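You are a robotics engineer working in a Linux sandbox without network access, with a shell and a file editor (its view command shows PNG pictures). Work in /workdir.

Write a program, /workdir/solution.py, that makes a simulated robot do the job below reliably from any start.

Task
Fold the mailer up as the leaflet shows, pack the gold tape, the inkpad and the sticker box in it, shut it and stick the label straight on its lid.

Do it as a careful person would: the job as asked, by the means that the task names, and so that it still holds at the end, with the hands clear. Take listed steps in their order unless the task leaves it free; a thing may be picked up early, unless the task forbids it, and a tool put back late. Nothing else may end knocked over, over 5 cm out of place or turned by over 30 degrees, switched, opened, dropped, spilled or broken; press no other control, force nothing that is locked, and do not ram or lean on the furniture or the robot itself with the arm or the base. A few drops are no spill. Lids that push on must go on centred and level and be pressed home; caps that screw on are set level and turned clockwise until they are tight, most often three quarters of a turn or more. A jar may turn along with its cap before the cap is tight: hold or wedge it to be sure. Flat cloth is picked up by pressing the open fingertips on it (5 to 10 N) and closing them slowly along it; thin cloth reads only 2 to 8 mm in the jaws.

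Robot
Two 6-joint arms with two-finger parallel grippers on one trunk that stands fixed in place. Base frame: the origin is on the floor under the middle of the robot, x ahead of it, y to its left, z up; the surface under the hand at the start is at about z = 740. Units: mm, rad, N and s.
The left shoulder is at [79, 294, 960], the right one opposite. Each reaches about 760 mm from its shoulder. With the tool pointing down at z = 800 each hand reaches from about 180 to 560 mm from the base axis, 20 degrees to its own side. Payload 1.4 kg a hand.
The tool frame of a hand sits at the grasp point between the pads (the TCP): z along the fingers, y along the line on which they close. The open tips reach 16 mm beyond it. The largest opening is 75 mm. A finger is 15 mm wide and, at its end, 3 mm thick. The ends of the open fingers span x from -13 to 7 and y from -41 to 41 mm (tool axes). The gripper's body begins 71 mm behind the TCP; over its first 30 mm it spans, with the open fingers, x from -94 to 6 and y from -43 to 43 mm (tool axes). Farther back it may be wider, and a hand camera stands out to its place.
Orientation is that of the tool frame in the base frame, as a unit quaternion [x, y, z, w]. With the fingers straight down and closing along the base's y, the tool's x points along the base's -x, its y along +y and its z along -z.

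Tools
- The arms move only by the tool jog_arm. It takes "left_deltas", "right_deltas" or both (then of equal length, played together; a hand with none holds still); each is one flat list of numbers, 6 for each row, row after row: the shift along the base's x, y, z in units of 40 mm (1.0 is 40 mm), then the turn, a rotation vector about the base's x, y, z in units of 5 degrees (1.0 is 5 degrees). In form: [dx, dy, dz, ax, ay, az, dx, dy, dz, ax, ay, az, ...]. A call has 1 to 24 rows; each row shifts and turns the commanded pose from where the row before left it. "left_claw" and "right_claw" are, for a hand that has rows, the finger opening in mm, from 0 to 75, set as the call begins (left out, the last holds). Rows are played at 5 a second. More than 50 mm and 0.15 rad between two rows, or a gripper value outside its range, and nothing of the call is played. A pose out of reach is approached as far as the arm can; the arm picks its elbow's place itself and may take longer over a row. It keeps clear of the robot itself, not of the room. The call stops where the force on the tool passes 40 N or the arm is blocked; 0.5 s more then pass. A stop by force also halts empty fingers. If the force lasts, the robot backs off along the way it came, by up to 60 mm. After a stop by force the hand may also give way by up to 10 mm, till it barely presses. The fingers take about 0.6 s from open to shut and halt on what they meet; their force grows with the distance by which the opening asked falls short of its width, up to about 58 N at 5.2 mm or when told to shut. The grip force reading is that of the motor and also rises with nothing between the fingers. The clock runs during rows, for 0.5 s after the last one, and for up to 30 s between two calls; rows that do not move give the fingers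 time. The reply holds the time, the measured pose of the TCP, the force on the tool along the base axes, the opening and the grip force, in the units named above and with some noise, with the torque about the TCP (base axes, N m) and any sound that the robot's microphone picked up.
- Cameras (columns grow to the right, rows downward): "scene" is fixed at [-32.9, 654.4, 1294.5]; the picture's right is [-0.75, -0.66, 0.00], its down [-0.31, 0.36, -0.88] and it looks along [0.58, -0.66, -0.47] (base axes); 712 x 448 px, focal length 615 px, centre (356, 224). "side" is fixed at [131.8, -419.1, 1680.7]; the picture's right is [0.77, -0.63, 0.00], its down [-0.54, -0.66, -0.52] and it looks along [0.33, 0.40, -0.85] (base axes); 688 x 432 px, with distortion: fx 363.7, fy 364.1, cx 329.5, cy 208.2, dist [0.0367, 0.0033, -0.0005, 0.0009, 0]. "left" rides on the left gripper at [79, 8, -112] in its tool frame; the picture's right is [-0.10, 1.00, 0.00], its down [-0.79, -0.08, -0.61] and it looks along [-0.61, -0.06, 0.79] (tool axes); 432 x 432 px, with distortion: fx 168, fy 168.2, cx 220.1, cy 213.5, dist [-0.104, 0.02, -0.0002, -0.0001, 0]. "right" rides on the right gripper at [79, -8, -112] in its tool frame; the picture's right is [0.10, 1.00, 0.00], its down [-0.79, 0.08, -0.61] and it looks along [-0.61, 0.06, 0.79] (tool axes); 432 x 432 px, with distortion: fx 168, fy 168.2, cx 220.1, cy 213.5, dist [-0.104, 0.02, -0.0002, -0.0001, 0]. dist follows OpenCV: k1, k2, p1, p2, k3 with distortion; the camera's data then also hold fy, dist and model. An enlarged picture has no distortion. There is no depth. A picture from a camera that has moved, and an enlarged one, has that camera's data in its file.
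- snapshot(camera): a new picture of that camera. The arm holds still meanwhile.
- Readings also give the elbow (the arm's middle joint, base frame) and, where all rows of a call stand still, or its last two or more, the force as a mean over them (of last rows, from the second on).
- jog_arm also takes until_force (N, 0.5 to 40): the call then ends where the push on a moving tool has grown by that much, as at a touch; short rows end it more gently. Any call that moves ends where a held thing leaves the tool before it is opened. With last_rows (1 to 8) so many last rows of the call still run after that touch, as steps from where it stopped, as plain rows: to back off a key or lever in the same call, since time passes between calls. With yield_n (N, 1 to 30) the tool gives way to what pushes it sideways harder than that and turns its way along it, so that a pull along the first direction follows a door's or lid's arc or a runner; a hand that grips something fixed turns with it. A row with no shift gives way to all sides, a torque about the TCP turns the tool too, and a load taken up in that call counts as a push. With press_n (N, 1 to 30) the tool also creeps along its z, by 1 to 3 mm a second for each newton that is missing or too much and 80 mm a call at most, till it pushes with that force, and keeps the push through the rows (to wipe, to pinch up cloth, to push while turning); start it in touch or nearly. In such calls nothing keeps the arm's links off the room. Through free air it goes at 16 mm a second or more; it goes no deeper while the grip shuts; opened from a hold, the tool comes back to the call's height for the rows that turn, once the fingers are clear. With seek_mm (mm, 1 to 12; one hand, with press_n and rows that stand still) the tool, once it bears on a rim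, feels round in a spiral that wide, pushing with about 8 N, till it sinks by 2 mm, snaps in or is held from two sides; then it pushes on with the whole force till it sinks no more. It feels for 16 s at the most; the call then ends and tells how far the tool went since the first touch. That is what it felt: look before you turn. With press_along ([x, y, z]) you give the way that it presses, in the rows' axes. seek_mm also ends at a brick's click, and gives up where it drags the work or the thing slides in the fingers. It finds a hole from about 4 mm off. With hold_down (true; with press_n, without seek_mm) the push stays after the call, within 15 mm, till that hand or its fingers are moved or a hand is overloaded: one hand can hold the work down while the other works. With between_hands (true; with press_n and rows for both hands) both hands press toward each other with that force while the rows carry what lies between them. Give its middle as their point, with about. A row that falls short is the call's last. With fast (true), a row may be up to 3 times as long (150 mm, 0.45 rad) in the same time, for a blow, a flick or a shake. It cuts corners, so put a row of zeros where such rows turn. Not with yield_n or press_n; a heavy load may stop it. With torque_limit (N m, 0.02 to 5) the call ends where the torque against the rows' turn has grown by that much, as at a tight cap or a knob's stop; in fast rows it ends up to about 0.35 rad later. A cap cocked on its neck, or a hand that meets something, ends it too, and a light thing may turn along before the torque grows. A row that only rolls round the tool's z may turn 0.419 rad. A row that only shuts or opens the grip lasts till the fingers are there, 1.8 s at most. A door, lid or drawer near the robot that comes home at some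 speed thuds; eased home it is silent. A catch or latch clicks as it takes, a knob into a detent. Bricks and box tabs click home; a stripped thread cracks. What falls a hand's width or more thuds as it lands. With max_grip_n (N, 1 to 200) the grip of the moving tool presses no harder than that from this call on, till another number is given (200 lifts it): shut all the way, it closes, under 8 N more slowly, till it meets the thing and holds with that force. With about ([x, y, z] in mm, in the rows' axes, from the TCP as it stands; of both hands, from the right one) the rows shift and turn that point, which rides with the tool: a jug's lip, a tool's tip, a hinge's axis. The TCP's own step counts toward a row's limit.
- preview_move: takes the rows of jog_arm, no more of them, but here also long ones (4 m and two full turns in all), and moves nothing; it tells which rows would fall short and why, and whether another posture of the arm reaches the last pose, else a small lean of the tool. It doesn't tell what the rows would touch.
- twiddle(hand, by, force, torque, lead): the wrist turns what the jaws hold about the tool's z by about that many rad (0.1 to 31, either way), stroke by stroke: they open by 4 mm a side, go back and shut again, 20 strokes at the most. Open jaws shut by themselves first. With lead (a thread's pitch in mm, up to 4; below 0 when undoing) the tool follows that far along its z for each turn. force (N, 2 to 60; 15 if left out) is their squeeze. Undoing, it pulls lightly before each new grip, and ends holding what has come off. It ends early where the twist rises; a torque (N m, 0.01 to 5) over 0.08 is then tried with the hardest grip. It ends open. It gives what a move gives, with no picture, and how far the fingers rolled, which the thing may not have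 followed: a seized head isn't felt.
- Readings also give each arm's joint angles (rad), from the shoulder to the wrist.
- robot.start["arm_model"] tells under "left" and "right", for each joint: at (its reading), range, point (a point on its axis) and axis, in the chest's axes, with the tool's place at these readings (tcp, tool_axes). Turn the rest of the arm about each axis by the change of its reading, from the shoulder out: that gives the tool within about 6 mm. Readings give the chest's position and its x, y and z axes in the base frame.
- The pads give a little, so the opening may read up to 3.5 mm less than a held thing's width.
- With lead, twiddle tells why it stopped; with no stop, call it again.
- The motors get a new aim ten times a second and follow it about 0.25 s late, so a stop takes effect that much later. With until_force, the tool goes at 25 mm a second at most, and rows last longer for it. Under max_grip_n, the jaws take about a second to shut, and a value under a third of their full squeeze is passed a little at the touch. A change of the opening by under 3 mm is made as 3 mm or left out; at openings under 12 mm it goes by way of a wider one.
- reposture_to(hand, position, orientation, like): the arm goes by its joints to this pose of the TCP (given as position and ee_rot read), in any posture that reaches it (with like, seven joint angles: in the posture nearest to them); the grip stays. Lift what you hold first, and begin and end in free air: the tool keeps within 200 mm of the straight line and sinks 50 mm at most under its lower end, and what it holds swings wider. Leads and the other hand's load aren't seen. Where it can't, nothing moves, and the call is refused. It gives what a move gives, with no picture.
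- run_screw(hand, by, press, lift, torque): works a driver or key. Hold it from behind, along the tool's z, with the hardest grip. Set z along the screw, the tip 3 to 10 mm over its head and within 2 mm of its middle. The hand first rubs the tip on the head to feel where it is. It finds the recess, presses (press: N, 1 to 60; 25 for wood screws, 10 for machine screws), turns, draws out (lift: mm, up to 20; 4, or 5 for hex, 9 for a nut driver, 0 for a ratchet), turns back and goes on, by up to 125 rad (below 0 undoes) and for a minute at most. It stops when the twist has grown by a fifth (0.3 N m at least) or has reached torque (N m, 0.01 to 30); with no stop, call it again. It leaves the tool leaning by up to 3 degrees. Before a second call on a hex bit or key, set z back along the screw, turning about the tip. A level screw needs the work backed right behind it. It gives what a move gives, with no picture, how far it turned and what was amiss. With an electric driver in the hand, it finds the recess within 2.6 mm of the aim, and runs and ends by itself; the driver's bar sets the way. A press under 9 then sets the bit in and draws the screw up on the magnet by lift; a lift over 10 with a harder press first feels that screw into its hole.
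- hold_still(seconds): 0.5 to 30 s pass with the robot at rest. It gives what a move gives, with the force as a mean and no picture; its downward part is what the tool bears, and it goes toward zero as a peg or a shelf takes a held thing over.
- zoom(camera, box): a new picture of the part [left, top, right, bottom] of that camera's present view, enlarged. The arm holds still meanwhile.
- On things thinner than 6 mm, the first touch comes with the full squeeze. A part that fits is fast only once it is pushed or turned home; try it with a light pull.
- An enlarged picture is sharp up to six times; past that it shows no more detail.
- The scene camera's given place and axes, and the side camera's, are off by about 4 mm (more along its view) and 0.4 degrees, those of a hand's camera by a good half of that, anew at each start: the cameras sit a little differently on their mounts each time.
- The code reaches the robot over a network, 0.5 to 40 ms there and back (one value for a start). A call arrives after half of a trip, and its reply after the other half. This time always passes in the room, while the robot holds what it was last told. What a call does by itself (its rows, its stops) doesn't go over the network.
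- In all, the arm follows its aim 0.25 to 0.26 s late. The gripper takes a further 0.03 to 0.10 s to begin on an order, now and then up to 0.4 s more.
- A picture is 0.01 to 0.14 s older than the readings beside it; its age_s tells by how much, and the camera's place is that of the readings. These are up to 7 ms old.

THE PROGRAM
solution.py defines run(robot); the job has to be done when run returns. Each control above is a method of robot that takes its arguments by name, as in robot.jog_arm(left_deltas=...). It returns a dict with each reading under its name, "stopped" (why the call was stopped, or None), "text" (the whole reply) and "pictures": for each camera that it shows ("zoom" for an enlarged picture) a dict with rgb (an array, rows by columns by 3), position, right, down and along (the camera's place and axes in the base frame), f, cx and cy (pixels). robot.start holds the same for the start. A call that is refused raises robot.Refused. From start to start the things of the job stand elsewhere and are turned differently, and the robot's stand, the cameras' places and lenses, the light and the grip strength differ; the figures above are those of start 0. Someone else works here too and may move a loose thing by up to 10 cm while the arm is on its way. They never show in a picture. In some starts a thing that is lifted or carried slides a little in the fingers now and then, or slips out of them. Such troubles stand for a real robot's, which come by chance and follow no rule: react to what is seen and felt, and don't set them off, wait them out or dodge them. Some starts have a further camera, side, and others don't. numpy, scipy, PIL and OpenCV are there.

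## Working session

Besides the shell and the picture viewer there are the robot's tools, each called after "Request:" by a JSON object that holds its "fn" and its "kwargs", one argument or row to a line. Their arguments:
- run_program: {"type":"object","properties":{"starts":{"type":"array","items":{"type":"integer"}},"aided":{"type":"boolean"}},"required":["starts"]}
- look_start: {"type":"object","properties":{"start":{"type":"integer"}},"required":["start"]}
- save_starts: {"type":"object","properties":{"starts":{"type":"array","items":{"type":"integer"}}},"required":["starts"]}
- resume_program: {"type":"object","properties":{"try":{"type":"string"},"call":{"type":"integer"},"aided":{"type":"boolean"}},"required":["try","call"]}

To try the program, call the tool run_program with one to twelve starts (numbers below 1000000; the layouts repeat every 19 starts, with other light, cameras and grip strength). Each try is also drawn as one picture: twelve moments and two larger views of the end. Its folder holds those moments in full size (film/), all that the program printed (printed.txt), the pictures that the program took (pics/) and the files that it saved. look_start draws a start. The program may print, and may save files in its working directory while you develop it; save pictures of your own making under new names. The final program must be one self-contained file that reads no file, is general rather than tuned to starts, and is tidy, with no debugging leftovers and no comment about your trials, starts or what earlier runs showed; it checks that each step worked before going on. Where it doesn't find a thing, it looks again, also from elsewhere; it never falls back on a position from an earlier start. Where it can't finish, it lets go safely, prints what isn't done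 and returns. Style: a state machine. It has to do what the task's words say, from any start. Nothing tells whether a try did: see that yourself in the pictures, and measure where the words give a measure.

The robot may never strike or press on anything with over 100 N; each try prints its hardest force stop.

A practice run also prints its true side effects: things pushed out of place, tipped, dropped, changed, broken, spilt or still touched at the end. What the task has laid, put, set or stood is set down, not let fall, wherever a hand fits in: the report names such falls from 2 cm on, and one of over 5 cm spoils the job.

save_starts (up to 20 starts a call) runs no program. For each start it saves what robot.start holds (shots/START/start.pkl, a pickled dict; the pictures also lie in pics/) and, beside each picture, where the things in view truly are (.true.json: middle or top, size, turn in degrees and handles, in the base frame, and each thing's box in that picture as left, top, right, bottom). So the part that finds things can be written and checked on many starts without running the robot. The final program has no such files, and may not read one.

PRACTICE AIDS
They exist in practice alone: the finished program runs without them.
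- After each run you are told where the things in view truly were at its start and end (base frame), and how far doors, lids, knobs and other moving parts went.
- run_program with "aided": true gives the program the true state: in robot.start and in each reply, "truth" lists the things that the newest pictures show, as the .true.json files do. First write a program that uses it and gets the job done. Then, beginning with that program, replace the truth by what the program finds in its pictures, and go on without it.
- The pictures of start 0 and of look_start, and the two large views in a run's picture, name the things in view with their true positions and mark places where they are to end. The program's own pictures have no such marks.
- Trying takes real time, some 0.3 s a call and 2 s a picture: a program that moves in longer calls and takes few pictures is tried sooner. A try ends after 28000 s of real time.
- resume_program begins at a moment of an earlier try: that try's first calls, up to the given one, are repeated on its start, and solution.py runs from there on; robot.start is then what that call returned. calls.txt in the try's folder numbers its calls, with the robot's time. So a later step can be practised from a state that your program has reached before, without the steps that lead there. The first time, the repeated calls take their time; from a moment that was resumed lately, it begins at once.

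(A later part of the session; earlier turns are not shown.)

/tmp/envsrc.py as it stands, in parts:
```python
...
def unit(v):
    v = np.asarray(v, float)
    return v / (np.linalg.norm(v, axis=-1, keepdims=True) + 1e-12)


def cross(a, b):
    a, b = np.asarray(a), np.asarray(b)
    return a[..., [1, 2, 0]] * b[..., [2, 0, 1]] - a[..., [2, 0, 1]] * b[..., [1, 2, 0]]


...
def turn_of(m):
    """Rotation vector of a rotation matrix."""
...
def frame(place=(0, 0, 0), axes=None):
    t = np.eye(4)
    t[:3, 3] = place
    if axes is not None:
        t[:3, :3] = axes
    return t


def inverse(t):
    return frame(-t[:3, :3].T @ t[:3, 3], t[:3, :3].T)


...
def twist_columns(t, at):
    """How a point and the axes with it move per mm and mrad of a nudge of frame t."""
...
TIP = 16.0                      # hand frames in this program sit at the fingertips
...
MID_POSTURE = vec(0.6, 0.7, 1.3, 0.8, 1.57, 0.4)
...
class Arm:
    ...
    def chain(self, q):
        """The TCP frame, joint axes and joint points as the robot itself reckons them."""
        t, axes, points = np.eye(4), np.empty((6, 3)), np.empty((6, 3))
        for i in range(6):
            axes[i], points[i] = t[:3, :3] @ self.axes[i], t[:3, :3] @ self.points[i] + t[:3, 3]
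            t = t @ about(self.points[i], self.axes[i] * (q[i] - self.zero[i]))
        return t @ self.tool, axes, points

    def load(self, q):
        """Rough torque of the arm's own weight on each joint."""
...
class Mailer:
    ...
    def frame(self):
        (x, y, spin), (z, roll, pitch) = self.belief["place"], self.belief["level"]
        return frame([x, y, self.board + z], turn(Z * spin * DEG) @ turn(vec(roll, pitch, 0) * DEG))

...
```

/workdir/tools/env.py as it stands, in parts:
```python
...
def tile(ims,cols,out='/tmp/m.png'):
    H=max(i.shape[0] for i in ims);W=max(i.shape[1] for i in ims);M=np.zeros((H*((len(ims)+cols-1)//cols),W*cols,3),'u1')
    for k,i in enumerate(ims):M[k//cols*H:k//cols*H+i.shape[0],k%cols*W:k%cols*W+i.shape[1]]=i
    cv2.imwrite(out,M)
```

```bash
cd /workdir && cat src/c_card.py src/d_sight.py
```

```text
# ---------------------------------------------------------------- the mailer
# Its frame lies on the board under the middle of its floor: x toward the lid, y to the left.

CARD = 3.0


def mirrored(half):
    return half + [(x, -y) for x, y in half[::-1] if y]


class Panel:
    """A stiff piece of the blank, hinged to its parent; its outline is that of the flat blank."""

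    def __init__(self, name, parent, pivot, axis, outline):
        self.name, self.parent = name, parent
        self.pivot, self.axis = vec(*pivot, CARD / 2), vec(*axis)
        self.outline = vec(*outline)
        if cv2.contourArea(self.outline.astype("f4"), True) < 0:
            self.outline = self.outline[::-1]
        self.corner = self.outline.min(0) - 2
        self.mask = np.zeros((2 * (self.outline.max(0) + 2 - self.corner)).astype(int)[::-1], np.uint8)
        cv2.fillPoly(self.mask, [np.round(2 * (self.outline - self.corner)).astype(np.int32)], 1)

    def covers(self, points):
        cell = np.clip(np.round(2 * (points[:, :2] - self.corner)), 0, vec(*self.mask.shape[::-1]) - 1).astype(int)
        return self.mask[cell[:, 1], cell[:, 0]] > 0


def blank():
    notch = [(-91.3, 0), (-92.1, 4.2), (-94.5, 7.8), (-98.1, 10.2), (-102.3, 11)]
    flap = [(202.3, 74.5), (227, 74.5), (234.6, 72.7), (240.8, 68.2), (245, 62), (247, 54.5)]
    ear = [(54.5, 87.4), (54.5, 130.5), (58.5, 134.7), (85, 134.7), (98.6, 109), (100.4, 87.4)]
    wing = [(105, 79.4), (108, 90.5), (117.8, 102.3), (133, 113.4), (147.5, 121.1), (181.2, 121.1), (195.4, 79.4)]
    panels = [Panel("floor", None, (0, 0), Z, mirrored([(-51.5, 90.9), (51.5, 90.9)])),
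              Panel("front", "floor", (-51.5, 0), Y, mirrored(notch + [(-102.3, 87.4), (-51.5, 87.4)])),
              Panel("back", "floor", (51.5, 0), -Y, mirrored([(51.5, 87.4), (102.3, 87.4)])),
              Panel("lid", "back", (102.3, 0), -Y, mirrored([(102.3, 79.4), (202.3, 79.4)])),
              Panel("flap", "lid", (202.3, 0), -Y, mirrored(flap))]
    for side, s in (("left ", 1), ("right ", -1)):
        for name, parent, outline in (
                ("front ear", "front", [(-x, y) for x, y in ear]),
                ("back ear", "back", ear),
                ("wing", "lid", wing),
                ("outer", "floor", [(-51.5, 90.9), (-53, 97), (-53, 141.9), (53, 141.9), (53, 97), (51.5, 90.9)]),
                ("top", side + "outer", [(-48.5, 141.9), (-48.5, 148.5), (48.5, 148.5), (48.5, 141.9)]),
                ("inner", side + "top", [(-48.5, 148.5), (-45.8, 197.5), (45.8, 197.5), (48.5, 148.5)])):
            panels.append(Panel(side + name, parent, (0, s * outline[0][1]), s * X, [(x, s * y) for x, y in outline]))
    return {panel.name: panel for panel in panels}


PANELS = blank()
HINGES = list(PANELS)[1:]


def rim_of(panel):
    """Points along a panel's outline, their outward normals, and which lie on a cut edge."""
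    points, normals = [], []
    for a, b in zip(panel.outline, np.roll(panel.outline, -1, 0)):
        length = np.linalg.norm(b - a)
        if length > 7:
            along = (b - a) / length
            for s in np.linspace(2.5, length - 2.5, max(2, int(length / 3.5))):
                points.append([*(a + s * along), CARD / 2])
                normals.append([along[1], -along[0], 0])
    points, normals = vec(*points), vec(*normals)
    kin = [p for p in PANELS.values() if p.parent == panel.name or p.name == panel.parent]
    cut = ~np.any([p.covers(points + 0.8 * normals) for p in kin], 0)
    return points, normals, cut


RIMS = {name: rim_of(panel) for name, panel in PANELS.items()}


def panel_frames(base, angles):
    """For each panel, the motion from the flat blank to where it is at these hinge angles."""
    frames = {"floor": base}
    for name in HINGES:
        panel = PANELS[name]
        frames[name] = frames[panel.parent] @ about(panel.pivot, panel.axis * angles.get(name, 0) * DEG)
    return frames


def card_depth(frames, eye, rays, skip=None):
    """How far each ray runs, in its own lengths, till it meets a panel."""
    depth = np.full(len(rays), np.inf)
    for k, (name, panel) in enumerate(PANELS.items()):
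        start, ways = carry(inverse(frames[name]), eye), rays @ frames[name][:3, :3]
        reach = (CARD / 2 - start[2]) / np.where(abs(ways[:, 2]) < 1e-9, 1e-9, ways[:, 2])
        hit = (reach > 0) & (reach < depth) & panel.covers(start + reach[:, None] * ways)
        if skip is not None:
            hit &= skip != k
        depth[hit] = reach[hit]
    return depth


# ---------------------------------------------------------------- sight

class View:
    """A picture, with the camera and the arms as they stood when it was taken."""

    def __init__(self, rig, camera, picture):
        self.rig, self.belief, self.camera = rig, rig.belief, camera
        self.rgb = np.asarray(picture["rgb"]).astype(np.float32)
        self.size = vec(*self.rgb.shape[1::-1])
        self.focal = vec(picture["f"], picture.get("fy", picture["f"]))
        self.centre = vec(picture["cx"], picture["cy"]) - 0.5
        self.dist = vec(*picture["dist"]) if picture.get("dist") is not None else np.zeros(5)
        self.given = camera_frame(picture)
        self.arm = next((arm for arm in rig.arms if arm.name == camera), None)
        self.postures = {arm: (arm.q.copy(), arm.way.copy(), arm.width) for arm in rig.arms}
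        if camera + " lens" not in self.belief.blocks:
            self.belief.reset(camera + " lens", np.zeros(6), [3, 3, 6, 5, 5, 5])
        self.belief.reset("shake", np.zeros(6), [0.3, 0.3, 0.3, 1.5, 1.5, 1.5] if self.arm else 0.2)
        self.update()

    def update(self):
        """Places the camera by the present belief."""
        carrier = self.given
        if self.arm:
            q, way, _ = self.postures[self.arm]
            carrier = self.arm.linkage(q + self.arm.error(q, way))[0] @ nudge(self.belief["shake"]) @ self.arm.mount
        else:
            carrier = carrier @ nudge(self.belief["shake"])
        self.frame = carrier @ nudge(self.belief[self.camera + " lens"])
        self.eye = self.frame[:3, 3]

    def sway(self):
        """How the camera shifts and turns with each number of the belief."""
        blocks, name = self.belief.blocks, self.camera
        out = np.zeros((6, len(self.belief.mean)))
        out[:, blocks[name + " lens"]] = out[:, blocks["shake"]] = twist_columns(self.frame, self.eye)
        if self.arm:
            q, way, _ = self.postures[self.arm]
            hand, axes, points = self.arm.linkage(q + self.arm.error(q, way))
            joints = np.vstack([cross(axes, self.eye - points).T, axes.T]) / 1000
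            for block, factor in (("zero", 1), ("gain", q - MID_POSTURE), ("sag", self.arm.load(q)), ("play", -way)):
                out[:, blocks[name + " " + block]] = joints * factor
            out[:, blocks[name + " foot"]] = twist_columns(frame(self.arm.points[0]), self.eye)
            out[:, blocks["shake"]] = twist_columns(hand, self.eye)
        return out

    def project(self, points):
        local = (np.asarray(points, float) - self.eye) @ self.frame[:3, :3]
        flat = np.clip(local[..., :2] / np.maximum(local[..., 2:], 1e-3), -8, 8)
        x, y = flat[..., 0], flat[..., 1]
        r = x * x + y * y
        k1, k2, p1, p2, k3 = self.dist
        grow = np.maximum(1 + r * (k1 + r * (k2 + r * k3)), 0.6)
        bent = np.stack([x * grow + 2 * p1 * x * y + p2 * (r + 2 * x * x),
                         y * grow + p1 * (r + 2 * y * y) + 2 * p2 * x * y], -1)
        return np.clip(self.centre + self.focal * bent, -9999, 9999)

    def rays(self, pixels):
        bent = (np.asarray(pixels, float).reshape(-1, 1, 2) - self.centre) / self.focal
        flat = cv2.undistortPoints(bent, np.eye(3), self.dist).reshape(-1, 2)
        return unit(np.c_[flat, np.ones(len(flat))]) @ self.frame[:3, :3].T

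    def on_level(self, pixels, height):
        rays = self.rays(pixels)
        return self.eye + rays * ((height - self.eye[2]) / np.minimum(rays[:, 2:], -1e-3))

    def shows(self, pixels, margin=3):
        return ((pixels >= margin) & (pixels <= self.size - 1 - margin)).all(-1)

    def sample(self, pixels, image=None):
        grid = np.asarray(pixels, np.float32)
        return cv2.remap(self.rgb if image is None else image, grid[..., 0], grid[..., 1], cv2.INTER_LINEAR,
                         borderMode=cv2.BORDER_REPLICATE)

    def hidden(self, points, margin=3.0):
        """Which points an arm hides."""
        hidden, rays = np.zeros(len(points), bool), points - self.eye
        for arm, (q, way, width) in self.postures.items():
            hand, _, joints = arm.linkage(q + arm.error(q, way))
            for k, (t, planes, _) in enumerate(arm.solids(hand, width)):
                if arm is self.arm and k in (2, 3):
                    continue
                height = planes[:, :3] @ carry(inverse(t), self.eye) + planes[:, 3] - margin
                rate = rays @ (t[:3, :3] @ planes[:, :3].T) + 1e-9
                reach = -height / rate
                enter = np.maximum(np.where(rate < 0, reach, 0).max(1), 0)
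                hidden |= enter < np.minimum(np.where(rate > 0, reach, 1).min(1), 1)
            for a, b in zip(joints[:4], joints[1:5]):
                for ball in np.linspace(a, b, int(np.linalg.norm(b - a) / 35) + 2) - self.eye:
                    share = np.clip(rays @ ball / (rays * rays).sum(1), 0, 1)
                    hidden |= np.linalg.norm(share[:, None] * rays - ball, axis=1) < 55
        return hidden


def is_pink(rgb):
    r, g, b = np.moveaxis(np.log(rgb + 8), -1, 0)
    return (r - g > 0.08) & (r + b - 2 * g > 0.1) & (r - b > -0.06) & (rgb[..., 0] > 45)


class Mailer:
    """Where the mailer is and how far each crease is bent, kept up to date from pictures."""

    def __init__(self, belief, board):
        self.belief, self.board = belief, board
        belief.reset("place", np.zeros(3), 100)
        belief.reset("level", np.zeros(3), 0.05)
        for name in HINGES:
            self.expect(name, 0, 0.05)

    def expect(self, name, angle, spread):
        self.belief.reset(name, angle, spread)

    def angle(self, name):
        return float(self.belief[name][0])

    def angles(self):
        return {name: self.angle(name) for name in HINGES}

    @property
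    def frame(self):
        (x, y, spin), (z, roll, pitch) = self.belief["place"], self.belief["level"]
        return frame([x, y, self.board + z], turn(Z * spin * DEG) @ turn(vec(roll, pitch, 0) * DEG))

    def frames(self):
        return panel_frames(self.frame, self.angles())

    def edges(self, view, frames):
        """Outline points that this view should show against something other than card."""
        owners, locals_, points, outward, tangents, banded = [], [], [], [], [], []
        for k, (name, (rim, normals, cut)) in enumerate(RIMS.items()):
            t = frames[name]
            sight = unit(carry(inverse(t), view.eye) - rim)
            along = cross(Z, normals)
            across = unit(cross(along, sight))
            across *= np.sign((across * normals).sum(1))[:, None]
            local = rim + CARD / 2 * np.where(cut[:, None], np.sign(sight[:, 2:]) * Z, across)
            keep = abs(sight[:, 2]) > 0.15
            owners.append(np.full(keep.sum(), k))
            locals_.append(local[keep])
            points.append(carry(t, local[keep]))
            outward.append(across[keep] @ t[:3, :3].T)
            tangents.append(along[keep] @ t[:3, :3].T)
            banded.append((cut * (sight * normals).sum(1) * CARD)[keep])
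        owners, locals_, points, outward, tangents, banded = map(
            np.concatenate, (owners, locals_, points, outward, tangents, banded))
        distance = np.linalg.norm(points - view.eye, axis=1)
        pixel = (distance / view.focal[0])[:, None]
        good = view.shows(view.project(points), 5) & ~view.hidden(points)
        for inset in (0, 2):
            good &= card_depth(frames, view.eye, unit(points - inset * pixel * outward - view.eye), owners) > distance - 3
        clear = np.ones(len(points), bool)
        for reach in (1.5, 4):
            clear &= np.isinf(card_depth(frames, view.eye, unit(points + reach * pixel * outward - view.eye), owners))
        good &= clear
        return owners[good], locals_[good], points[good], outward[good], tangents[good]

    def slopes(self, view, frames, owners, points, normals):
        """Change of each point's pixel along its normal with each number of the belief."""
        pixels = view.project(points)
        gradient = np.stack([((view.project(points + 0.1 * axis) - pixels) * normals).sum(1) * 10
                             for axis in (X, Y, Z)], 1)
        slopes = -np.c_[gradient, cross(points - view.eye, gradient)] @ view.sway()
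        blocks, base = self.belief.blocks, frames["floor"]
        moment = cross(points - base[:3, 3], gradient) * DEG
        slopes[:, blocks["place"]] = np.c_[gradient[:, :2], moment[:, 2]]
        slopes[:, blocks["level"]] = np.c_[gradient[:, 2], moment @ base[:3, :2]]
        for k, name in enumerate(PANELS):
            mine = owners == k
            while name != "floor" and mine.any():
                panel, t = PANELS[name], frames[name]
                swing = cross(t[:3, :3] @ panel.axis, points[mine] - carry(t, panel.pivot))
                slopes[mine, blocks[name].start] = (swing * gradient[mine]).sum(1) * DEG
                name = panel.parent
        return slopes

    def match(self, view):
        """Fits the model to the card's outline in a view. Gives the points found and looked for."""
        belief = self.belief
        prior, stiffness = belief.mean.copy(), np.linalg.inv(belief.cov)
        pink, cov = is_pink(view.rgb).astype(np.float32), belief.cov
        widest = None
        for shrink in (1, 0.7, 0.45, 0.25, 0.12, 0, 0):
            frames = self.frames()
            owners, locals_, points, outward, tangents = self.edges(view, frames)
            if len(points) < 8:
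                belief.mean = prior
                return 0, len(points)
            pixels = view.project(points)
            normals = unit((view.project(points + tangents) - pixels)[:, ::-1] * [1, -1])
            normals *= np.sign(((view.project(points + outward) - pixels) * normals).sum(1))[:, None]
            slopes = self.slopes(view, frames, owners, points, normals)
            doubt = np.sqrt(((slopes @ belief.cov) * slopes).sum(1))
            reach = np.clip(2.5 * doubt, 0, 36) * shrink + 3
            offsets, found = find_edges(view, pink, pixels, normals, reach)
            scale = np.maximum(0.6, (reach - 3) / 5)[found]
            a, b, step = slopes[found], offsets[found], np.zeros(len(prior))
            for _ in range(6):
                weights = 1 / (scale ** 2 + (b - a @ step) ** 2) / 3
                curvature = stiffness + a.T @ (a * weights[:, None])
                step = np.linalg.solve(curvature, a.T @ (weights * b) + stiffness @ (prior - belief.mean))
            belief.mean = belief.mean + step
            view.update()
        belief.cov = np.linalg.inv(curvature)
        belief.cov = (belief.cov + belief.cov.T) / 2
        view.marks = pixels, offsets, found
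        return int((abs(b - a @ step) < 1).sum()), len(points)


def find_edges(view, pink, pixels, normals, reach):
    """For each pixel, how far along its normal the pink ends, and whether it does within reach."""
    steps = np.arange(-reach.max() - 3, reach.max() + 3.01, 0.5)
    line = pixels[:, None] + normals[:, None] * steps[:, None]
    sums = np.cumsum(view.sample(line, pink), 1)
    drop = 2 * sums[:, 6:-6] - sums[:, :-12] - sums[:, 12:]
    steps = steps[6:-6] + 0.25
    drop[(abs(steps) > reach[:, None]) | ~view.shows(line[:, 6:-6])] = 0
    best = np.argmax(drop - 1.5 * abs(steps) / reach[:, None], 1)
    found = drop[np.arange(len(best)), best] > 4
    fine = np.arange(-2.5, 2.51, 0.25)
    colours = view.sample(pixels[:, None] + normals[:, None] * (steps[best][:, None] + fine)[..., None])
    change = unit(colours[:, -1] - colours[:, 0])
    darker = colours[:, 0, 0] - colours[:, -1, 0] > 0.25 * colours[:, 0, 0]
    change[darker] = -X
    rate = np.maximum((np.diff(colours, axis=1) * change[:, None]).sum(2), 0) ** 2
    return steps[best] + rate @ (fine[1:] - 0.125) / (rate.sum(1) + 1e-6), found
```

```bash
cd /workdir && cat src/dev.py exp/common.py exp/e1.py exp/cal.py tools/build.py tools/env.py
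```

```text
# ================================================================ DEV ONLY
import pickle, base64, zlib, time, traceback, json
np.set_printoptions(precision=1, suppress=True, linewidth=220)
TN = {"front": "front wall", "back": "back wall", "lid": "lid", "flap": "tuck flap"}
for _s in ("left ", "right "):
    TN.update({_s + "front ear": _s + "front ear", _s + "back ear": _s + "back ear", _s + "wing": _s + "lid wing",
               _s + "outer": _s + "outer wall", _s + "top": _s + "wall top", _s + "inner": _s + "inner wall"})
SHORT = {n: (''.join(w[0] for w in n.split()).upper() if ' ' in n else n) for n in HINGES}


class Tap:
    """Counts calls, keeps the last truth, prints unusual replies."""
    def __init__(self, robot, n=0):
        self._r, self.n, self.start, self.Refused = robot, n, robot.start, robot.Refused
        self.truth = robot.start.get('truth') or []
        self.t = 0
    def __getattr__(self, name):
        if name.startswith('__'): raise AttributeError(name)
        def call(**kw):
            r = getattr(self._r, name)(**kw)
            self.n += 1
            if r.get('truth'): self.truth = r['truth']
            self.t = r.get('time', self.t)
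            if name not in ('zoom', 'snapshot', 'preview_move'):
                self.last = r
                for line in r['text'].split('\n'):
                    if not line.startswith(('time', 'left_', 'right_', 'chest', 'left joints allow', 'right joints allow')):
                        print('   !', self.n, line[:300])
            return r
        return call


def truth_of(tr):
    T = {t['name']: t for t in tr}
    return T, {n: T['mailer ' + TN[n]]['now'] for n in HINGES if 'mailer ' + TN[n] in T}


def overlay(view, mailer, name, scale=2):
    im = cv2.resize(view.rgb.astype('u1')[:, :, ::-1], None, fx=scale, fy=scale, interpolation=cv2.INTER_CUBIC)
    if hasattr(view, 'marks'):
        for p, o, f in zip(*view.marks):
            cv2.circle(im, tuple(np.round((p + .5) * scale - .5).astype(int).tolist()), 1, (0, 255, 0) if f and abs(o) < 1 else (0, 0, 255), -1)
    cv2.imwrite(name, im)


class _P(pickle.Pickler):
    def persistent_id(self, o):
        if isinstance(o, Tap): return 'tap'
        if isinstance(o, type) and globals().get(o.__name__) is o and o.__module__ == Tap.__module__: return 'cls:' + o.__name__


def dump(obj, name):
    with open(name, 'wb') as f: _P(f).dump(obj)


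def undump(data, tap):
    import io
    u = pickle.Unpickler(io.BytesIO(data)); u.persistent_load = lambda p: tap if p == 'tap' else globals()[p[4:]]
    return u.load()


def tool(yaw=0, lean=(0, 0)):
    """Tool axes: pointing down, turned by yaw, then leant so that the body goes toward (x, y) by that many degrees."""
    return turn(vec(-lean[1], lean[0], 0) * DEG) @ turn(Z * yaw * DEG) @ DOWN


class Lab:
    def __init__(s, robot):
        s.belief = Belief(); s.rig = Rig(robot, s.belief); s.m = Mailer(s.belief, 752.0); s.robot = robot
        s.L, s.R = s.rig.arms
    def at(s, x, y, z, yaw=0, lean=(0, 0), R=None):
        return s.m.frame @ frame([x, y, z], tool(yaw, lean) if R is None else R)
    def view(s, cam, box=None):
        r = s.robot.snapshot(camera=cam) if box is None else s.robot.zoom(camera=cam, box=[float(b) for b in box])
        return View(s.rig, cam, list(r['pictures'].values())[0])
    def zoom(s, cam, p=(0, 0, 30), rad=150):
        v = s.fixed[cam]; P = carry(s.m.frame, p); u = v.project(P); h = v.focal[0] * rad / np.linalg.norm(P - v.eye)
        return s.view(cam, np.r_[np.maximum(u - [h, h * .63], 0), np.minimum(u + [h, h * .63], v.size)])
    def say(s, tag):
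        T, A = truth_of(s.robot.truth); m = T.get('mailer')
        print(f'#{s.robot.n} {tag}:', m and (m['centre'], m['yaw'] + 90, m['tilt']), ' '.join(f'{SHORT[n]}={a:.0f}' for n, a in A.items()))
        return m, A
    def see(s, tag, cam='side', p=(0, 0, 30), rad=150, sync=False):
        v = s.zoom(cam, p, rad) if cam in ('side', 'scene') else s.view(cam)
        m, A = s.say(tag)
        for n, a in A.items(): s.m.expect(n, a, .5)
        if sync and m: s.belief.reset('place', [*m['centre'][:2], m['yaw'] + 90], .5)
        dump((v, s.m, s.robot.truth), f'v{s.robot.n}.pkl')
        return A
    def where(s, arm, tag=''):
        h = inverse(s.m.frame) @ arm.hand(); g = inverse(s.m.frame) @ arm.goal()
        print(f'  {tag} {arm.name[0]} at', h[:3, 3], 'goal', g[:3, 3], 'ang', np.degrees(turn_of(h[:3, :3] @ g[:3, :3].T)), 'F', arm.force, 'lag', ((arm.sent - arm.q) * 1000).round(), 'w', arm.width)
    def mark(s, name):
        dump((s, s.robot.n), f'ck_{name}.pkl'); print('CHECKPOINT', name, s.robot.n)
    def setup(s):
        rig = s.rig
        s.fixed = {c: View(rig, c, s.robot.start['pictures'][c]) for c in ('scene', 'side') if c in s.robot.start['pictures']}
        for v in s.fixed.values(): v.rgb = None
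        m, _ = s.say('start')
        s.belief.reset('place', [*m['centre'][:2], m['yaw'] + 90], .3)
        for k, (x, y, z, yaw, lean) in enumerate([(0, 150, 160, -25, (0, 0)), (20, 110, 90, -60, (0, 20)), (-10, 120, 110, 20, (-15, 15)), (40, 120, 80, -20, (10, 30))]):
            rig.move_both({a: [s.at(x, a.side * y, z, a.side * yaw, (lean[0], a.side * lean[1]))] for a in rig.arms}, claws={a: 0 for a in rig.arms} if k == 0 else None, rest=3)
            for a in rig.arms:
                rig.learn_drag(a)
                v = s.view(a.name); before = a.hand(); n = s.m.match(v)
                print(a.name, n, a.hand()[:3, 3] - before[:3, 3], s.belief['place'])
        s.mark('cal')


def run(robot):
    tap = Tap(robot)
    if RESUME:
        lab, tap.n = undump(zlib.decompress(base64.b64decode(RESUME)), tap)
        for a in lab.rig.arms:
            if not hasattr(a,'push'): a.push=np.zeros(3); a.lean=np.zeros(6)
    else:
        lab = Lab(tap); lab.setup()
    try:
        experiment(lab, lab.rig, lab.L, lab.R)
    except Exception:
        traceback.print_exc()
    pass
def experiment(s, rig, L, R):
    rig.move(L, s.at(-120, 170, 100))
    hold = lambda z: s.at(20, -30, z, 0, (25, 0))
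    hold = lambda z: s.at(5, -40, z, 90, (0, -30))
    rig.move(R, hold(60), hold(10), claw=70, rest=2); rig.move(R, hold(6)); rig.press(R, -16 * Z, rest=2); s.where(R)
    s.mark('held')
    f = lambda x, z: s.at(x, 30, z, 0, (-25, 0)) @ frame(6 * X)
    f = lambda x, z: s.at(x, 40, z, -90, (-25, 0))
    rig.move(L, f(-112, 50), f(-112, 8), rest=2); rig.settle(L); s.where(L)
    rig.move(L, f(-110, .5), speed=30, rest=2); s.where(L)
    rig.move(L, f(-104, .5), speed=30, rest=2); s.where(L)
    rig.press(L, 4 * X, rest=2); s.where(L)
    s.see('down', 'side')
    for a in (5, 15, 30, 50):
        rig.move(L, f(-51.5 - 52.5 * np.cos(a * DEG), 52 * np.sin(a * DEG)), speed=30, rest=2); s.where(L)
        s.see(f'a{a}', 'left')
    s.see('z', 'side'); s.see('z', 'scene')
def setup(s):
    rig=s.rig; rng=np.random.default_rng(int(s.robot.start['pictures']['scene']['rgb'].sum())); V=[]
    m,_=s.say('start'); s.belief.reset('place', [*m['centre'][:2], m['yaw'] + 90], .3)
    def shot(tag,box=None,arms=rig.arms):
        for a in arms:
            v=s.view(a.name,box); v.rgb=v.rgb.astype('u1'); v.tag=tag; v.sent=a.sent.copy(); v.force=a.force; v.hist=list(H[a]); V.append(v)
    H={a:[] for a in rig.arms}
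    first=True
    for k in range(8):
        P={}
        for a in rig.arms:
            while a not in P:
                t=s.at(rng.uniform(-60,80),a.side*rng.uniform(120,170),rng.uniform(95,140),a.side*rng.uniform(-90,30),(rng.uniform(-25,20),a.side*rng.uniform(5,40)))
                try:
                    q=rig.trace({a:[t]},200)[a][-1]
                    if a.room(q)>.15: P[a]=[t]
                except Trouble: pass
        rig.move_both(P,speed=200,rest=3)
        for a in rig.arms:H[a].append(a.q.copy())
        shot('far')
        if first:
            shot('open',[95,140,345,330]); rig.send({a:[a.sent]*5 for a in rig.arms},{a:0 for a in rig.arms}); shot('shut',[130,150,310,330]); first=False
        rig.play({a:[a.aim-a.way*np.r_[1,rng.choice([-1,1],5)]*.012*i for i in range(5)] for a in rig.arms},rest=3)
        for a in rig.arms:H[a].append(a.q.copy())
        shot('near')
    dump((V,s.m,m),'cal.pkl')
Lab.setup=setup
def experiment(s,rig,L,R): pass
#!/usr/bin/env python3
"""build.py exp/file.py [checkpoint.pkl]  -> solution.py for an experiment"""
import sys,glob,base64,zlib
src=''.join(open(f).read() for f in sorted(glob.glob('/workdir/src/[a-d]_*.py')))+open('/workdir/src/dev.py').read()+open('/workdir/exp/common.py').read()+'\n\n'+open(sys.argv[1]).read()
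res=base64.b64encode(zlib.compress(open(sys.argv[2],'rb').read())).decode() if len(sys.argv)>2 else ''
open('/workdir/solution.py','w').write(src+f'\nRESUME = {res!r}\n')
compile(src,'solution.py','exec')
import glob,sys
_src=''.join(open(f).read() for f in sorted(glob.glob('/workdir/src/[a-z]_*.py')))+open('/workdir/src/dev.py').read()+open('/workdir/exp/common.py').read()
open('/tmp/envsrc.py','w').write(_src)
exec(compile(_src,'/tmp/envsrc.py','exec'),globals())
def load(f): return undump(open(f,'rb').read(),None)
def lastrun(): return sorted(glob.glob('/workdir/runs/*/'))[-1]
def tile(ims,cols,out='/tmp/m.png'):
    H=max(i.shape[0] for i in ims);W=max(i.shape[1] for i in ims);M=np.zeros((H*((len(ims)+cols-1)//cols),W*cols,3),'u1')
    for k,i in enumerate(ims):M[k//cols*H:k//cols*H+i.shape[0],k%cols*W:k%cols*W+i.shape[1]]=i
    cv2.imwrite(out,M)
```

View /workdir/start0/pics/000_scene.png

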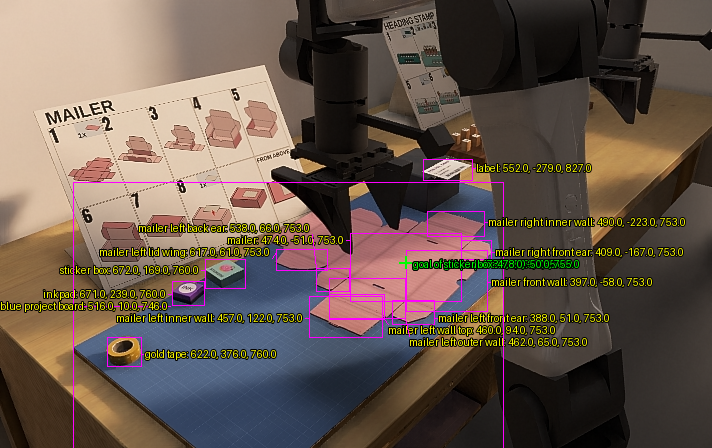

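```bash
cd /workdir && cat exp/an3.py exp/an4.py tools/dry.py tools/last.sh tools/pics.sh; ls /tmp/*.pkl; ls runs/008_start3 runs/008_start3/*/ | head -60; python3 -c "
import json
for t in json.load(open('shots/3/pics/000_side.true.json'))['things'] if isinstance(json.load(open('shots/3/pics/000_side.true.json')),dict) else json.load(open('shots/3/pics/000_side.true.json')): print(t)
"
```

```text
import sys; sys.path.insert(0,'exp')
from vis0 import *
np.set_printoptions(precision=2,suppress=True,linewidth=200)
am,D=pickle.load(open(sys.argv[1]+'/fits.pkl','rb'))
for h in ('left','right'):
    K=Kin(am[h]);d=[x for x in D if x['h']==h and x['f']['sd'].max()<.7 and x['f']['rms']<.25]
    B={};Y=[]
    def add(n,M,sd): B.setdefault(n,([],sd))[0].append(M)
    for x in d:
        p,R,J,P=K.fk(x['q'],True)
        Y.append(np.r_[x['p2']-x['p'],lg(x['R2']@x['R'].T)*200])
        A=J[3:].T.copy();J=J*np.r_[1,1,1,200,200,200][:,None]/1000
        com=[((P[1]+P[2])/2,1.5,1),((P[2]+P[3])/2,1.,2),(P[3],.45,3),(P[5],.4,4),(p+R@[-35,0,-90],.7,5)]
        tg=np.array([sum(A[j]@np.cross(c-P[j],[0,0,-9.81*m])/1000 for c,m,k in com if k>=j) for j in range(6)])
        def tw(c,Rm): return np.c_[np.r_[Rm,np.zeros((3,3))],np.r_[np.cross(Rm.T,p-c).T,Rm*200]/1000]
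        add('off',J,40);add('cam',tw(x['c'],R),[3,3,3,5,5,5]);add('box',tw([430,93,755],np.eye(3))[:,[0,1,2,5]],[.5,.5,.3,6])
        add('flex',(J*tg)[:,1:5],[3,3,20,20]);add('dir',J*np.sign(x['qc']-x['q']),5);add('gsign',(J*np.tanh(tg/.05))[:,3:5],5)
        add('gain',J*(x['q']-[.6,.7,1.3,.8,1.57,.4]),20);add('base',tw(P[0],np.eye(3)),[3,3,3,10,10,10]);add('tool',tw(p,R),[5,5,5,40,40,40])
    Y=np.concatenate(Y)
    for names in (['off','cam','box'],['off','cam','box','flex'],['off','cam','box','flex','dir'],['off','cam','box','flex','dir','gsign'],['off','cam','box','flex','dir','gsign','gain'],['off','cam','box','flex','dir','gsign','base'],['off','cam','box','flex','dir','gsign','tool'],list(B)):
        A=np.hstack([np.vstack(B[n][0]) for n in names]);sd=np.concatenate([np.ones(B[n][0][0].shape[1])*B[n][1] for n in names])
        v=np.linalg.solve(A.T@A/.4**2+np.diag(1/sd**2),A.T@Y/.4**2);r=(Y-A@v).reshape(-1,6)
        print(h,names[3:],r.std(0))
        if names[-1]=='gsign' or len(names)==len(B):
            i=0
            for n in names:
                k=B[n][0][0].shape[1];print('    ',n,v[i:i+k]);i+=k
import sys;sys.path.insert(0,'/workdir/tools')
from env import *
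OUT={}
for d in sorted(glob.glob('runs/009_*')):
    V,m,tr=load(d+'/cal.pkl');b=m.belief
    for v in V:
        if v.tag not in('far','near'):continue
        v.rgb=v.rgb.astype('f4');b.reset('shake',np.zeros(6),[6,6,6,25,25,25]);v.update();n=m.match(v)
        q,way,w=v.postures[v.arm]
        OUT.setdefault((d[9:],v.camera),[]).append(dict(q=q,way=way,cam=v.frame.copy(),n=n,tag=v.tag,sent=v.sent,arm=v.arm,M=m.frame))
dump(OUT,'/tmp/calfits.pkl')
for k,D in OUT.items():
    rows=[]
    for a,c in zip(D[::2],D[1::2]):
        arm=a['arm'];dq=[]
        for x in (a,c):
            t,ax,pt=arm.chain(x['q']);C=t@frame(TIP*Z)@arm.mount;J=np.vstack([cross(ax,C[:3,3]-pt).T,ax.T])
            dq.append(np.linalg.solve(J,np.r_[x['cam'][:3,3]-C[:3,3],turn_of(x['cam'][:3,:3]@C[:3,:3].T)])*1000)
        dw=c['way']-a['way'];rows.append(np.where(dw!=0,-(dq[1]-dq[0])/(dw+1e-9),np.nan))
    rows=np.array(rows);lag=np.array([abs(x['sent']-x['q']) for x in D])
    print(k,min(x['n'][0]/x['n'][1] for x in D).__round__(2),'play',np.nanmedian(rows,0),'j1',rows[:,0],'drag',np.median(lag,0)*1000)
#!/usr/bin/env python3
"""kinematic dry run of an experiment in solution.py on a layout"""
import sys,pickle,glob,json,os,numpy as np
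G={'__name__':'sol'};exec(compile(open('/workdir/solution.py').read(),'solution.py','exec'),G)
s=int(sys.argv[1])%19;st=pickle.load(open(f'/workdir/shots/{s}/start.pkl','rb'))
T={}
for f in glob.glob(f'/workdir/shots/{s}/pics/*.true.json'):
    d=json.load(open(f))
    for t in (d if isinstance(d,list) else d['things']): T[t['name']]=t
st['truth']=[T['mailer']]
class Fake:
    start=st;Refused=RuntimeError
    def snapshot(s,camera,box=None): return {'pictures':{camera:st['pictures'][camera]}}
    zoom=snapshot
tm=[0]
def send(self,orders,claws=None,**o):
    tm[0]+=max(map(len,orders.values()))*.2+.5
    for a,r in orders.items():
        a.sent=r[-1];a.q=a.aim.copy();a.force=np.zeros(3)
        if claws and a in claws:a.width=a.claw=claws[a]
G['Rig'].send=send;G['Mailer'].match=lambda *a,**k:(0,0);G['dump']=lambda *a:0
os.chdir('/tmp')
if len(sys.argv)<3: G['print']=lambda *a,**k:0
G['run'](Fake());print('dry done',round(tm[0]),'s')
#!/bin/bash
# print the newest run's output
D=$(ls -d /workdir/runs/*/ | sort | tail -1); echo $D; grep -v '^[ .]*$' $D/printed.txt | cut -c1-${1:-230}
#!/bin/bash
# pics.sh cols width [first] [count]: montage of the newest run's program pictures -> /tmp/m.png
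D=${RUN:-$(ls -d /workdir/runs/*/ | sort | tail -1)}
/workdir/tools/mont.py /tmp/m.png $1 $2 $(ls $D/pics/*.png | grep -v /000_ | grep -E "${PAT:-.}" | tail -n +${3:-1} | head -${4:-100})
/tmp/calfits.pkl
runs/008_start3:
calls.txt
ck_held.pkl
film
film.png
pics
printed.txt
solution.py
v25.pkl
v27.pkl
v29.pkl
v31.pkl
v33.pkl
v34.pkl
v35.pkl

runs/008_start3/film/:
00_0s.png
01_7s.png
02_7s.png
03_14s.png
04_20s.png
05_20s.png
06_26s.png
07_26s.png
08_32s.png
09_38s.png
10_38s.png
11_40s.png

runs/008_start3/pics/:
015_right.json
015_right.png
031_zoom.json
031_zoom.png
033_left.json
033_left.png
035_left.json
035_left.png
038_left.json
038_left.png
040_left.json
040_left.png
041_zoom.json
041_zoom.png
042_zoom.json
042_zoom.png
{'name': 'mailer', 'centre': [411.0, 23.0, 753.0], 'size': [181.0, 103.0, 3.0], 'yaw': -89.0, 'tilt': 0, 'foot_top_z': [752.0, 755.0], 'box': [251, 193, 346, 258]}
{'name': 'gold tape', 'centre': [512.0, 368.0, 760.0], 'size': [40.0, 40.0, 16.0], 'yaw': -58.0, 'tilt': 0, 'foot_top_z': [752.0, 768.0], 'box': [400, 331, 424, 356]}
{'name': 'mailer inside', 'top': [415.0, 23.0, 755.0], 'size': [137.0, 76.0], 'yaw': -89.0}
{'name': 'inkpad', 'centre': [635.0, 299.0, 760.0], 'size': [34.0, 34.0, 16.0], 'yaw': -61.0, 'tilt': 0, 'foot_top_z': [752.0, 768.0], 'box': [326, 360, 349, 386]}
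{'name': 'sticker box', 'centre': [556.0, 181.0, 760.0], 'size': [44.0, 44.0, 16.0], 'yaw': 89.0, 'tilt': 0, 'foot_top_z': [752.0, 768.0], 'box': [296, 288, 330, 320]}
{'name': 'label', 'centre': [520.0, -266.0, 827.0], 'size': [85.0, 56.0, 0.0], 'yaw': -89.0, 'tilt': 0, 'foot_top_z': [827.0, 828.0], 'box': [143, 155, 188, 184]}
{'name': 'mailer right front ear', 'centre': [337.0, -88.0, 753.0], 'handles': [[341.0, -105.0, 753.0]], 'moves': 'turns', 'axis': [-1.0, -0.02, 0.0], 'pivot': [335.0, -66.0, 753.0], 'now': -0.0, 'shut_open': [90.0, 0.0], 'box': [270, 178, 297, 193]}
{'name': 'mailer front wall', 'centre': [334.0, 21.0, 753.0], 'moves': 'turns', 'axis': [-0.02, 1.0, 0.0], 'pivot': [360.0, 22.0, 753.0], 'now': 0.0, 'shut_open': [90.0, 0.0], 'box': [284, 182, 359, 227]}
{'name': 'mailer right outer wall', 'centre': [413.0, -94.0, 753.0], 'moves': 'turns', 'axis': [-1.0, -0.02, 0.0], 'pivot': [413.0, -68.0, 753.0], 'now': 0.0, 'shut_open': [90.0, 0.0], 'box': [234, 183, 283, 219]}
{'name': 'mailer right wall top', 'centre': [413.0, -123.0, 753.0], 'moves': 'turns', 'axis': [-1.0, -0.02, 0.0], 'pivot': [413.0, -119.0, 753.0], 'now': -0.0, 'shut_open': [90.0, 0.0], 'box': [234, 183, 265, 208]}
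{'name': 'mailer right inner wall', 'centre': [414.0, -151.0, 753.0], 'handles': [[414.0, -168.0, 753.0]], 'moves': 'turns', 'axis': [-1.0, -0.02, 0.0], 'pivot': [413.0, -126.0, 753.0], 'now': -0.0, 'shut_open': [90.0, 0.0], 'box': [219, 176, 263, 207]}
{'name': 'mailer left front ear', 'centre': [334.0, 131.0, 753.0], 'handles': [[337.0, 148.0, 753.0]], 'moves': 'turns', 'axis': [1.0, 0.02, 0.0], 'pivot': [332.0, 109.0, 753.0], 'now': -0.0, 'shut_open': [90.0, 0.0], 'box': [347, 215, 372, 236]}
{'name': 'mailer right back ear', 'centre': [488.0, -86.0, 753.0], 'handles': [[485.0, -103.0, 753.0]], 'moves': 'turns', 'axis': [-1.0, -0.02, 0.0], 'pivot': [490.0, -64.0, 753.0], 'now': 0.0, 'shut_open': [90.0, 0.0], 'box': [227, 211, 251, 233]}
{'name': 'mailer back wall', 'centre': [488.0, 24.0, 753.0], 'moves': 'turns', 'axis': [0.02, -1.0, 0.0], 'pivot': [463.0, 23.0, 753.0], 'now': -0.0, 'shut_open': [90.0, 0.0], 'box': [236, 220, 316, 274]}
{'name': 'blue project board', 'centre': [484.0, 24.0, 746.0], 'size': [800.0, 370.0, 12.0], 'yaw': -89.0, 'tilt': 0, 'foot_top_z': [740.0, 752.0], 'box': [84, 133, 493, 435]}
{'name': 'mailer left outer wall', 'centre': [409.0, 139.0, 753.0], 'moves': 'turns', 'axis': [1.0, 0.02, 0.0], 'pivot': [410.0, 113.0, 753.0], 'now': 0.0, 'shut_open': [90.0, 0.0], 'box': [317, 228, 367, 271]}
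```

```bash
cd /workdir && cat > exp/an5.py <<'EOF'
import sys;sys.path.insert(0,'/workdir/tools')
from env import *
from scipy.optimize import minimize
np.set_printoptions(precision=2)
OUT=load('/tmp/calfits.pkl')
SETS={}
for k,D in OUT.items():
    if '31' in k[0]: continue
    B={};Yv=[]
    for x in D:
        if x['n'][0]<.6*x['n'][1] or x['n'][0]<60: continue
        arm=x['arm'];q=x['q'];t,ax,pt=arm.chain(q);H=t@frame(TIP*Z);C=H@arm.mount;Ht=x['cam']@inverse(arm.mount);p=H[:3,3]
        W=np.r_[1,1,1,200,200,200][:,None]
        Yv.append(np.r_[Ht[:3,3]-p,200*turn_of(Ht[:3,:3]@H[:3,:3].T)])
        J=np.vstack([cross(ax,p-pt).T,ax.T])/1000*W
        for n,M in dict(zero=J,gain=J*(q-MID_POSTURE),sag=J*arm.load(q),play=-J*x['way'],lag=J*(x['sent']-q)*100,gs=J*np.tanh(arm.load(q)/.05),
            s1=J*np.sin(q),c1=J*np.cos(q),s2=J*np.sin(2*q),c2=J*np.cos(2*q),
            foot=twist_columns(frame(pt[0]),p)*W,lens=twist_columns(C,p)*W,tool=twist_columns(t,p)*W,box=twist_columns(x['M'],p)*W,
            link=np.vstack([np.c_[unit(pt[2]-pt[1]),unit(pt[3]-pt[2]),ax[1],cross(ax[1],unit(pt[3]-pt[2])),ax[4],ax[5]],np.zeros((3,6))]),
            noise=J).items(): B.setdefault(n,[]).append(M)
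    SETS[k]=(B,np.concatenate(Yv))
    print(k,len(Yv),np.abs(Yv).max(0))
from scipy.linalg import block_diag,cho_factor,cho_solve
def em(names,it=150):
    var={n:np.ones(6)*25. for n in names};mu={n:np.zeros(6) for n in names};nv=np.ones(6)*.1;jv=np.ones(6)*.5
    for i in range(it):
        S={n:[] for n in names};V={n:[] for n in names};rr=[];jj=[];LL=0
        for k,(B,y) in SETS.items():
            A=np.hstack([np.vstack(B[n]) for n in names]);N=block_diag(*B['noise']);m=len(y)//6
            v=np.concatenate([var[n] for n in names]);m0=np.concatenate([mu[n] for n in names])
            K=(A*v)@A.T+(N*np.tile(jv,m))@N.T+np.diag(np.tile(nv,m));Ki=np.linalg.inv(K);al=Ki@(y-A@m0)
            LL+=-.5*(y-A@m0)@al-.5*np.linalg.slogdet(K)[1]
            w=m0+v*(A.T@al);pv=v-v*v*((Ki@A)*A).sum(0)
            for j,n in enumerate(names):S[n].append(w[6*j:6*j+6]);V[n].append(pv[6*j:6*j+6])
            t=np.tile(nv,m);rr.append(((t*al)**2+t-t*t*np.diag(Ki)).reshape(-1,6))
            t=np.tile(jv,m);jj.append(((t*(N.T@al))**2+t-t*t*((Ki@N)*N).sum(0)).reshape(-1,6))
        for n in names:
            if n in('sag','play','lag','gs','lens'):mu[n]=np.mean(S[n],0)
            var[n]=np.mean((np.array(S[n])-mu[n])**2+V[n],0)
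        var['box']=np.array([.3,.3,.05,.1,.1,5])**2
        nv=np.vstack(rr).mean(0);jv=np.vstack(jj).mean(0)
    print(names,'LL',round(LL),'noise',nv**.5,'joint noise',jv**.5)
    for n in names:print('   ',n,'mu',mu[n],'sd',var[n]**.5)
    return S
if __name__=='__main__':
    base=['zero','gain','sag','play','foot','lens','box']
    S=em(base)
    for n in ('zero','foot','lens','play','sag'):print(n);print(np.array(S[n]).round(1))
    em(base+['lag','gs','s1','c1','s2','c2','tool','link'])
EOF
time python3 exp/an5.py
```

```text
('start11', 'left') 16 [4.32 5.02 5.5  3.39 6.08 1.95]
('start11', 'right') 16 [3.77 7.17 5.59 8.65 3.64 2.28]
('start15', 'left') 16 [ 3.22  5.03 11.01 13.42 13.79  9.97]
('start15', 'right') 16 [ 2.75 11.91  7.17  5.1  15.14  3.66]
('start22', 'left') 16 [ 5.63  7.74 12.32  7.6  17.24  4.47]
('start22', 'right') 16 [5.06 9.67 6.37 5.24 8.26 7.48]
('start26', 'left') 16 [ 5.33 11.2   5.56 12.6  12.08  5.39]
('start26', 'right') 16 [3.7  3.53 5.63 6.29 8.36 9.42]
('start3', 'left') 16 [ 4.73 13.64  9.    4.84 17.22  4.32]
('start3', 'right') 16 [2.15 3.35 2.18 5.03 9.64 7.72]
('start30', 'left') 16 [6.1  4.53 3.71 3.67 5.26 1.94]
('start30', 'right') 16 [ 7.71 10.43  5.81  7.91  2.38  2.72]
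('start6', 'left') 16 [ 3.7   4.78  2.55  8.52  9.6  12.  ]
('start6', 'right') 16 [ 4.46 12.38 14.41  9.04 13.65  4.26]
['zero', 'gain', 'sag', 'play', 'foot', 'lens', 'box'] LL 213 noise [0.32 0.24 0.25 0.24 0.26 0.19] joint noise [1.17 0.59 0.55 0.64 0.4  0.26]
    zero mu [0. 0. 0. 0. 0. 0.] sd [ 4.86 10.06 10.18 47.07 24.5  26.38]
    gain mu [0. 0. 0. 0. 0. 0.] sd [0.44 0.66 2.7  5.12 2.11 0.5 ]
    sag mu [  0.     0.64   0.24   7.49  13.31 -17.76] sd [5.   0.13 0.39 2.66 1.44 4.16]
    play mu [3.   1.45 0.49 1.04 1.18 1.09] sd [0.25 0.36 0.05 0.16 0.06 0.04]
    foot mu [0. 0. 0. 0. 0. 0.] sd [11.44  2.9   2.9   2.12 19.64  4.86]
    lens mu [-0.42  0.27  0.5   1.05  2.8  -2.61] sd [1.91 1.55 2.6  2.46 3.39 0.96]
    box mu [0. 0. 0. 0. 0. 0.] sd [0.3  0.3  0.05 0.1  0.1  5.  ]
zero
[[  0.2  15.7   3.  -28.5 -14.6   5.2]
 [  0.2   7.3   7.3  14.6  21.5  -1.8]
 [  2.   -6.    6.2  43.   47.2  24.5]
 [  3.    8.2  11.  -66.5   3.1  -5.5]
 [ -4.4  12.1  -1.8  84.2 -27.4 -24.9]
 [  0.    2.9   5.  -31.3 -16.  -27. ]
 [ -5.   14.6 -20.  -67.2 -32.4  10.2]
 [  2.3   3.2  -7.1  -4.   21.1 -35.9]
 [ -5.5   6.    7.5  74.  -29.2 -28.7]
 [ -0.3   2.7  -4.4 -21.3 -16.2 -25.4]
 [  0.2  16.3   6.4 -34.2 -16.6   7.8]
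 [  1.    4.1  11.7   9.7  22.9  -5. ]
 [ -4.6  -1.8   7.7  -8.7 -29.2 -66.3]
 [  1.1  -5.8  12.4  60.5  13.7  18.5]]
foot
[[ -5.2   2.3  -1.1   0.2 -28.9  -0.2]
 [  3.9   3.4  -2.4   0.7 -21.    0.2]
 [ 10.7  -5.4  -3.1  -1.   -9.5  -2. ]
 [-11.8  -0.2   1.2  -0.9 -26.4   3. ]
 [ 18.3   0.5  -6.2   1.4 -25.9   4.4]
 [ -3.5  -0.5   1.3  -2.2 -12.1   0. ]
 [-20.1   4.4  -1.2   1.3 -17.    5. ]
 [ -2.9   3.9  -3.3   2.8 -10.7   2.3]
 [ 18.9  -0.4  -3.6   1.  -17.4   5.5]
 [ -4.8  -1.3  -2.   -1.8 -14.5  -0.3]
 [ -4.8   2.3  -0.2   3.  -28.   -0.2]
 [  3.9   2.5  -0.7  -1.2 -19.5   1. ]
 [  0.6  -1.   -0.    0.9 -12.2   4.6]
 [ 18.1   1.2  -4.    1.3 -11.4   1.1]]
lens
[[-2.5  0.2 -0.5  2.7  4.  -2.5]
 [-2.9  2.7  0.   4.4 -0.9 -2.8]
 [-0.7  0.3  3.5 -0.4  8.7 -2.3]
 [ 1.2  1.2  3.3 -1.2 -0.1 -2.9]
 [-2.2  1.6  4.6  4.3  2.3 -2.5]
 [ 3.7  1.6  3.1  1.4  2.2 -2.9]
 [-1.3 -2.2  2.9  2.6  4.8 -2.5]
 [-0.2  1.3  1.6 -0.   2.7 -2.7]
 [ 3.2  1.3 -0.6  2.2  4.8 -2.6]
 [-1.  -1.  -1.  -3.6  6.9 -2.4]
 [-0.8 -0.7 -3.   1.7  2.8 -2.6]
 [-1.3 -3.  -3.9 -2.7 -3.6 -3. ]
 [ 0.2 -0.2 -1.1  3.  -0.3 -2.7]
 [-1.2  0.8 -2.   0.4  5.  -2.4]]
play
[[2.8 1.  0.5 1.1 1.2 1.1]
 [3.2 1.7 0.5 1.  1.2 1.1]
 [2.8 1.4 0.5 1.  1.2 1.1]
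 [2.7 1.1 0.5 0.9 1.2 1.1]
 [3.1 2.1 0.5 1.  1.2 1.1]
 [2.8 1.2 0.5 1.  1.2 1.1]
 [3.  1.4 0.5 1.1 1.2 1.1]
 [3.1 1.3 0.5 1.1 1.2 1.1]
 [3.1 1.8 0.5 1.1 1.2 1.1]
 [3.1 1.4 0.5 1.1 1.2 1.1]
 [2.9 1.3 0.5 1.  1.2 1.1]
 [3.2 1.5 0.5 1.1 1.2 1.1]
 [3.1 1.4 0.5 1.  1.2 1.1]
 [3.1 1.7 0.5 1.  1.2 1.1]]
sag
[[  0.    0.6   0.    7.9  13.1 -17.5]
 [  0.    0.6   0.3   7.9  13.5 -16.9]
 [  0.    0.7   0.3   9.6  13.6 -18.8]
 [  0.    0.7   0.1   3.3  13.6 -17.4]
 [  0.    0.6   0.3   9.5  13.1 -17.9]
 [  0.    0.6   0.4   7.8  13.7 -17.4]
 [  0.    0.7   0.1   4.   13.7 -18.8]
 [  0.    0.6   0.1   8.1  12.9 -17.8]
 [  0.    0.6   0.3   7.8  13.4 -18.2]
 [  0.    0.6   0.1   6.6  13.6 -18.2]
 [  0.    0.7   0.3   7.7  12.9 -17.2]
 [  0.    0.6   0.3   8.1  13.1 -17.1]
 [  0.    0.7   0.5   9.7  13.7 -17.9]
 [  0.    0.6   0.4   6.9  12.4 -17.5]]
['zero', 'gain', 'sag', 'play', 'foot', 'lens', 'box', 'lag', 'gs', 's1', 'c1', 's2', 'c2', 'tool', 'link'] LL 295 noise [0.25 0.22 0.26 0.22 0.25 0.16] joint noise [1.18 0.44 0.54 0.43 0.37 0.25]
    zero mu [0. 0. 0. 0. 0. 0.] sd [ 4.39  5.73  5.5  44.87 24.39 25.24]
    gain mu [0. 0. 0. 0. 0. 0.] sd [0.49 0.28 0.27 0.41 1.18 0.18]
    sag mu [ 0.    0.71 -0.47  7.83 10.09 -0.45] sd [5.   0.05 0.73 0.63 1.69 3.93]
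    play mu [2.53 0.36 0.7  1.57 2.09 1.26] sd [0.16 0.09 0.04 0.16 0.06 0.04]
    foot mu [0. 0. 0. 0. 0. 0.] sd [12.04  2.66  2.09  2.32 19.43  4.39]
    lens mu [-0.32  1.02 -0.16  1.29  2.57 -2.46] sd [0.74 0.4  2.14 0.59 3.36 1.13]
    box mu [0. 0. 0. 0. 0. 0.] sd [0.3  0.3  0.05 0.1  0.1  5.  ]
    lag mu [-0.52 -0.51  0.16  0.43  0.63  0.1 ] sd [0.1  0.13 0.03 0.05 0.03 0.03]
    gs mu [ 0.    5.58  7.16  1.16  2.04 -1.63] sd [5.   4.95 5.39 0.75 0.28 0.36]
    s1 mu [0. 0. 0. 0. 0. 0.] sd [0.55 0.34 1.04 0.48 3.43 0.21]
    c1 mu [0. 0. 0. 0. 0. 0.] sd [0.95 0.61 0.29 0.87 1.3  1.39]
    s2 mu [0. 0. 0. 0. 0. 0.] sd [0.33 0.24 0.14 3.05 1.18 0.29]
    c2 mu [0. 0. 0. 0. 0. 0.] sd [0.36 0.19 0.25 0.23 0.69 0.76]
    tool mu [0. 0. 0. 0. 0. 0.] sd [1.78 1.75 0.36 1.06 2.48 7.75]
    link mu [0. 0. 0. 0. 0. 0.] sd [1.87 1.88 1.13 0.45 0.5  0.36]
real	0m2.348s
user	0m4.236s
sys	0m0.076s
```

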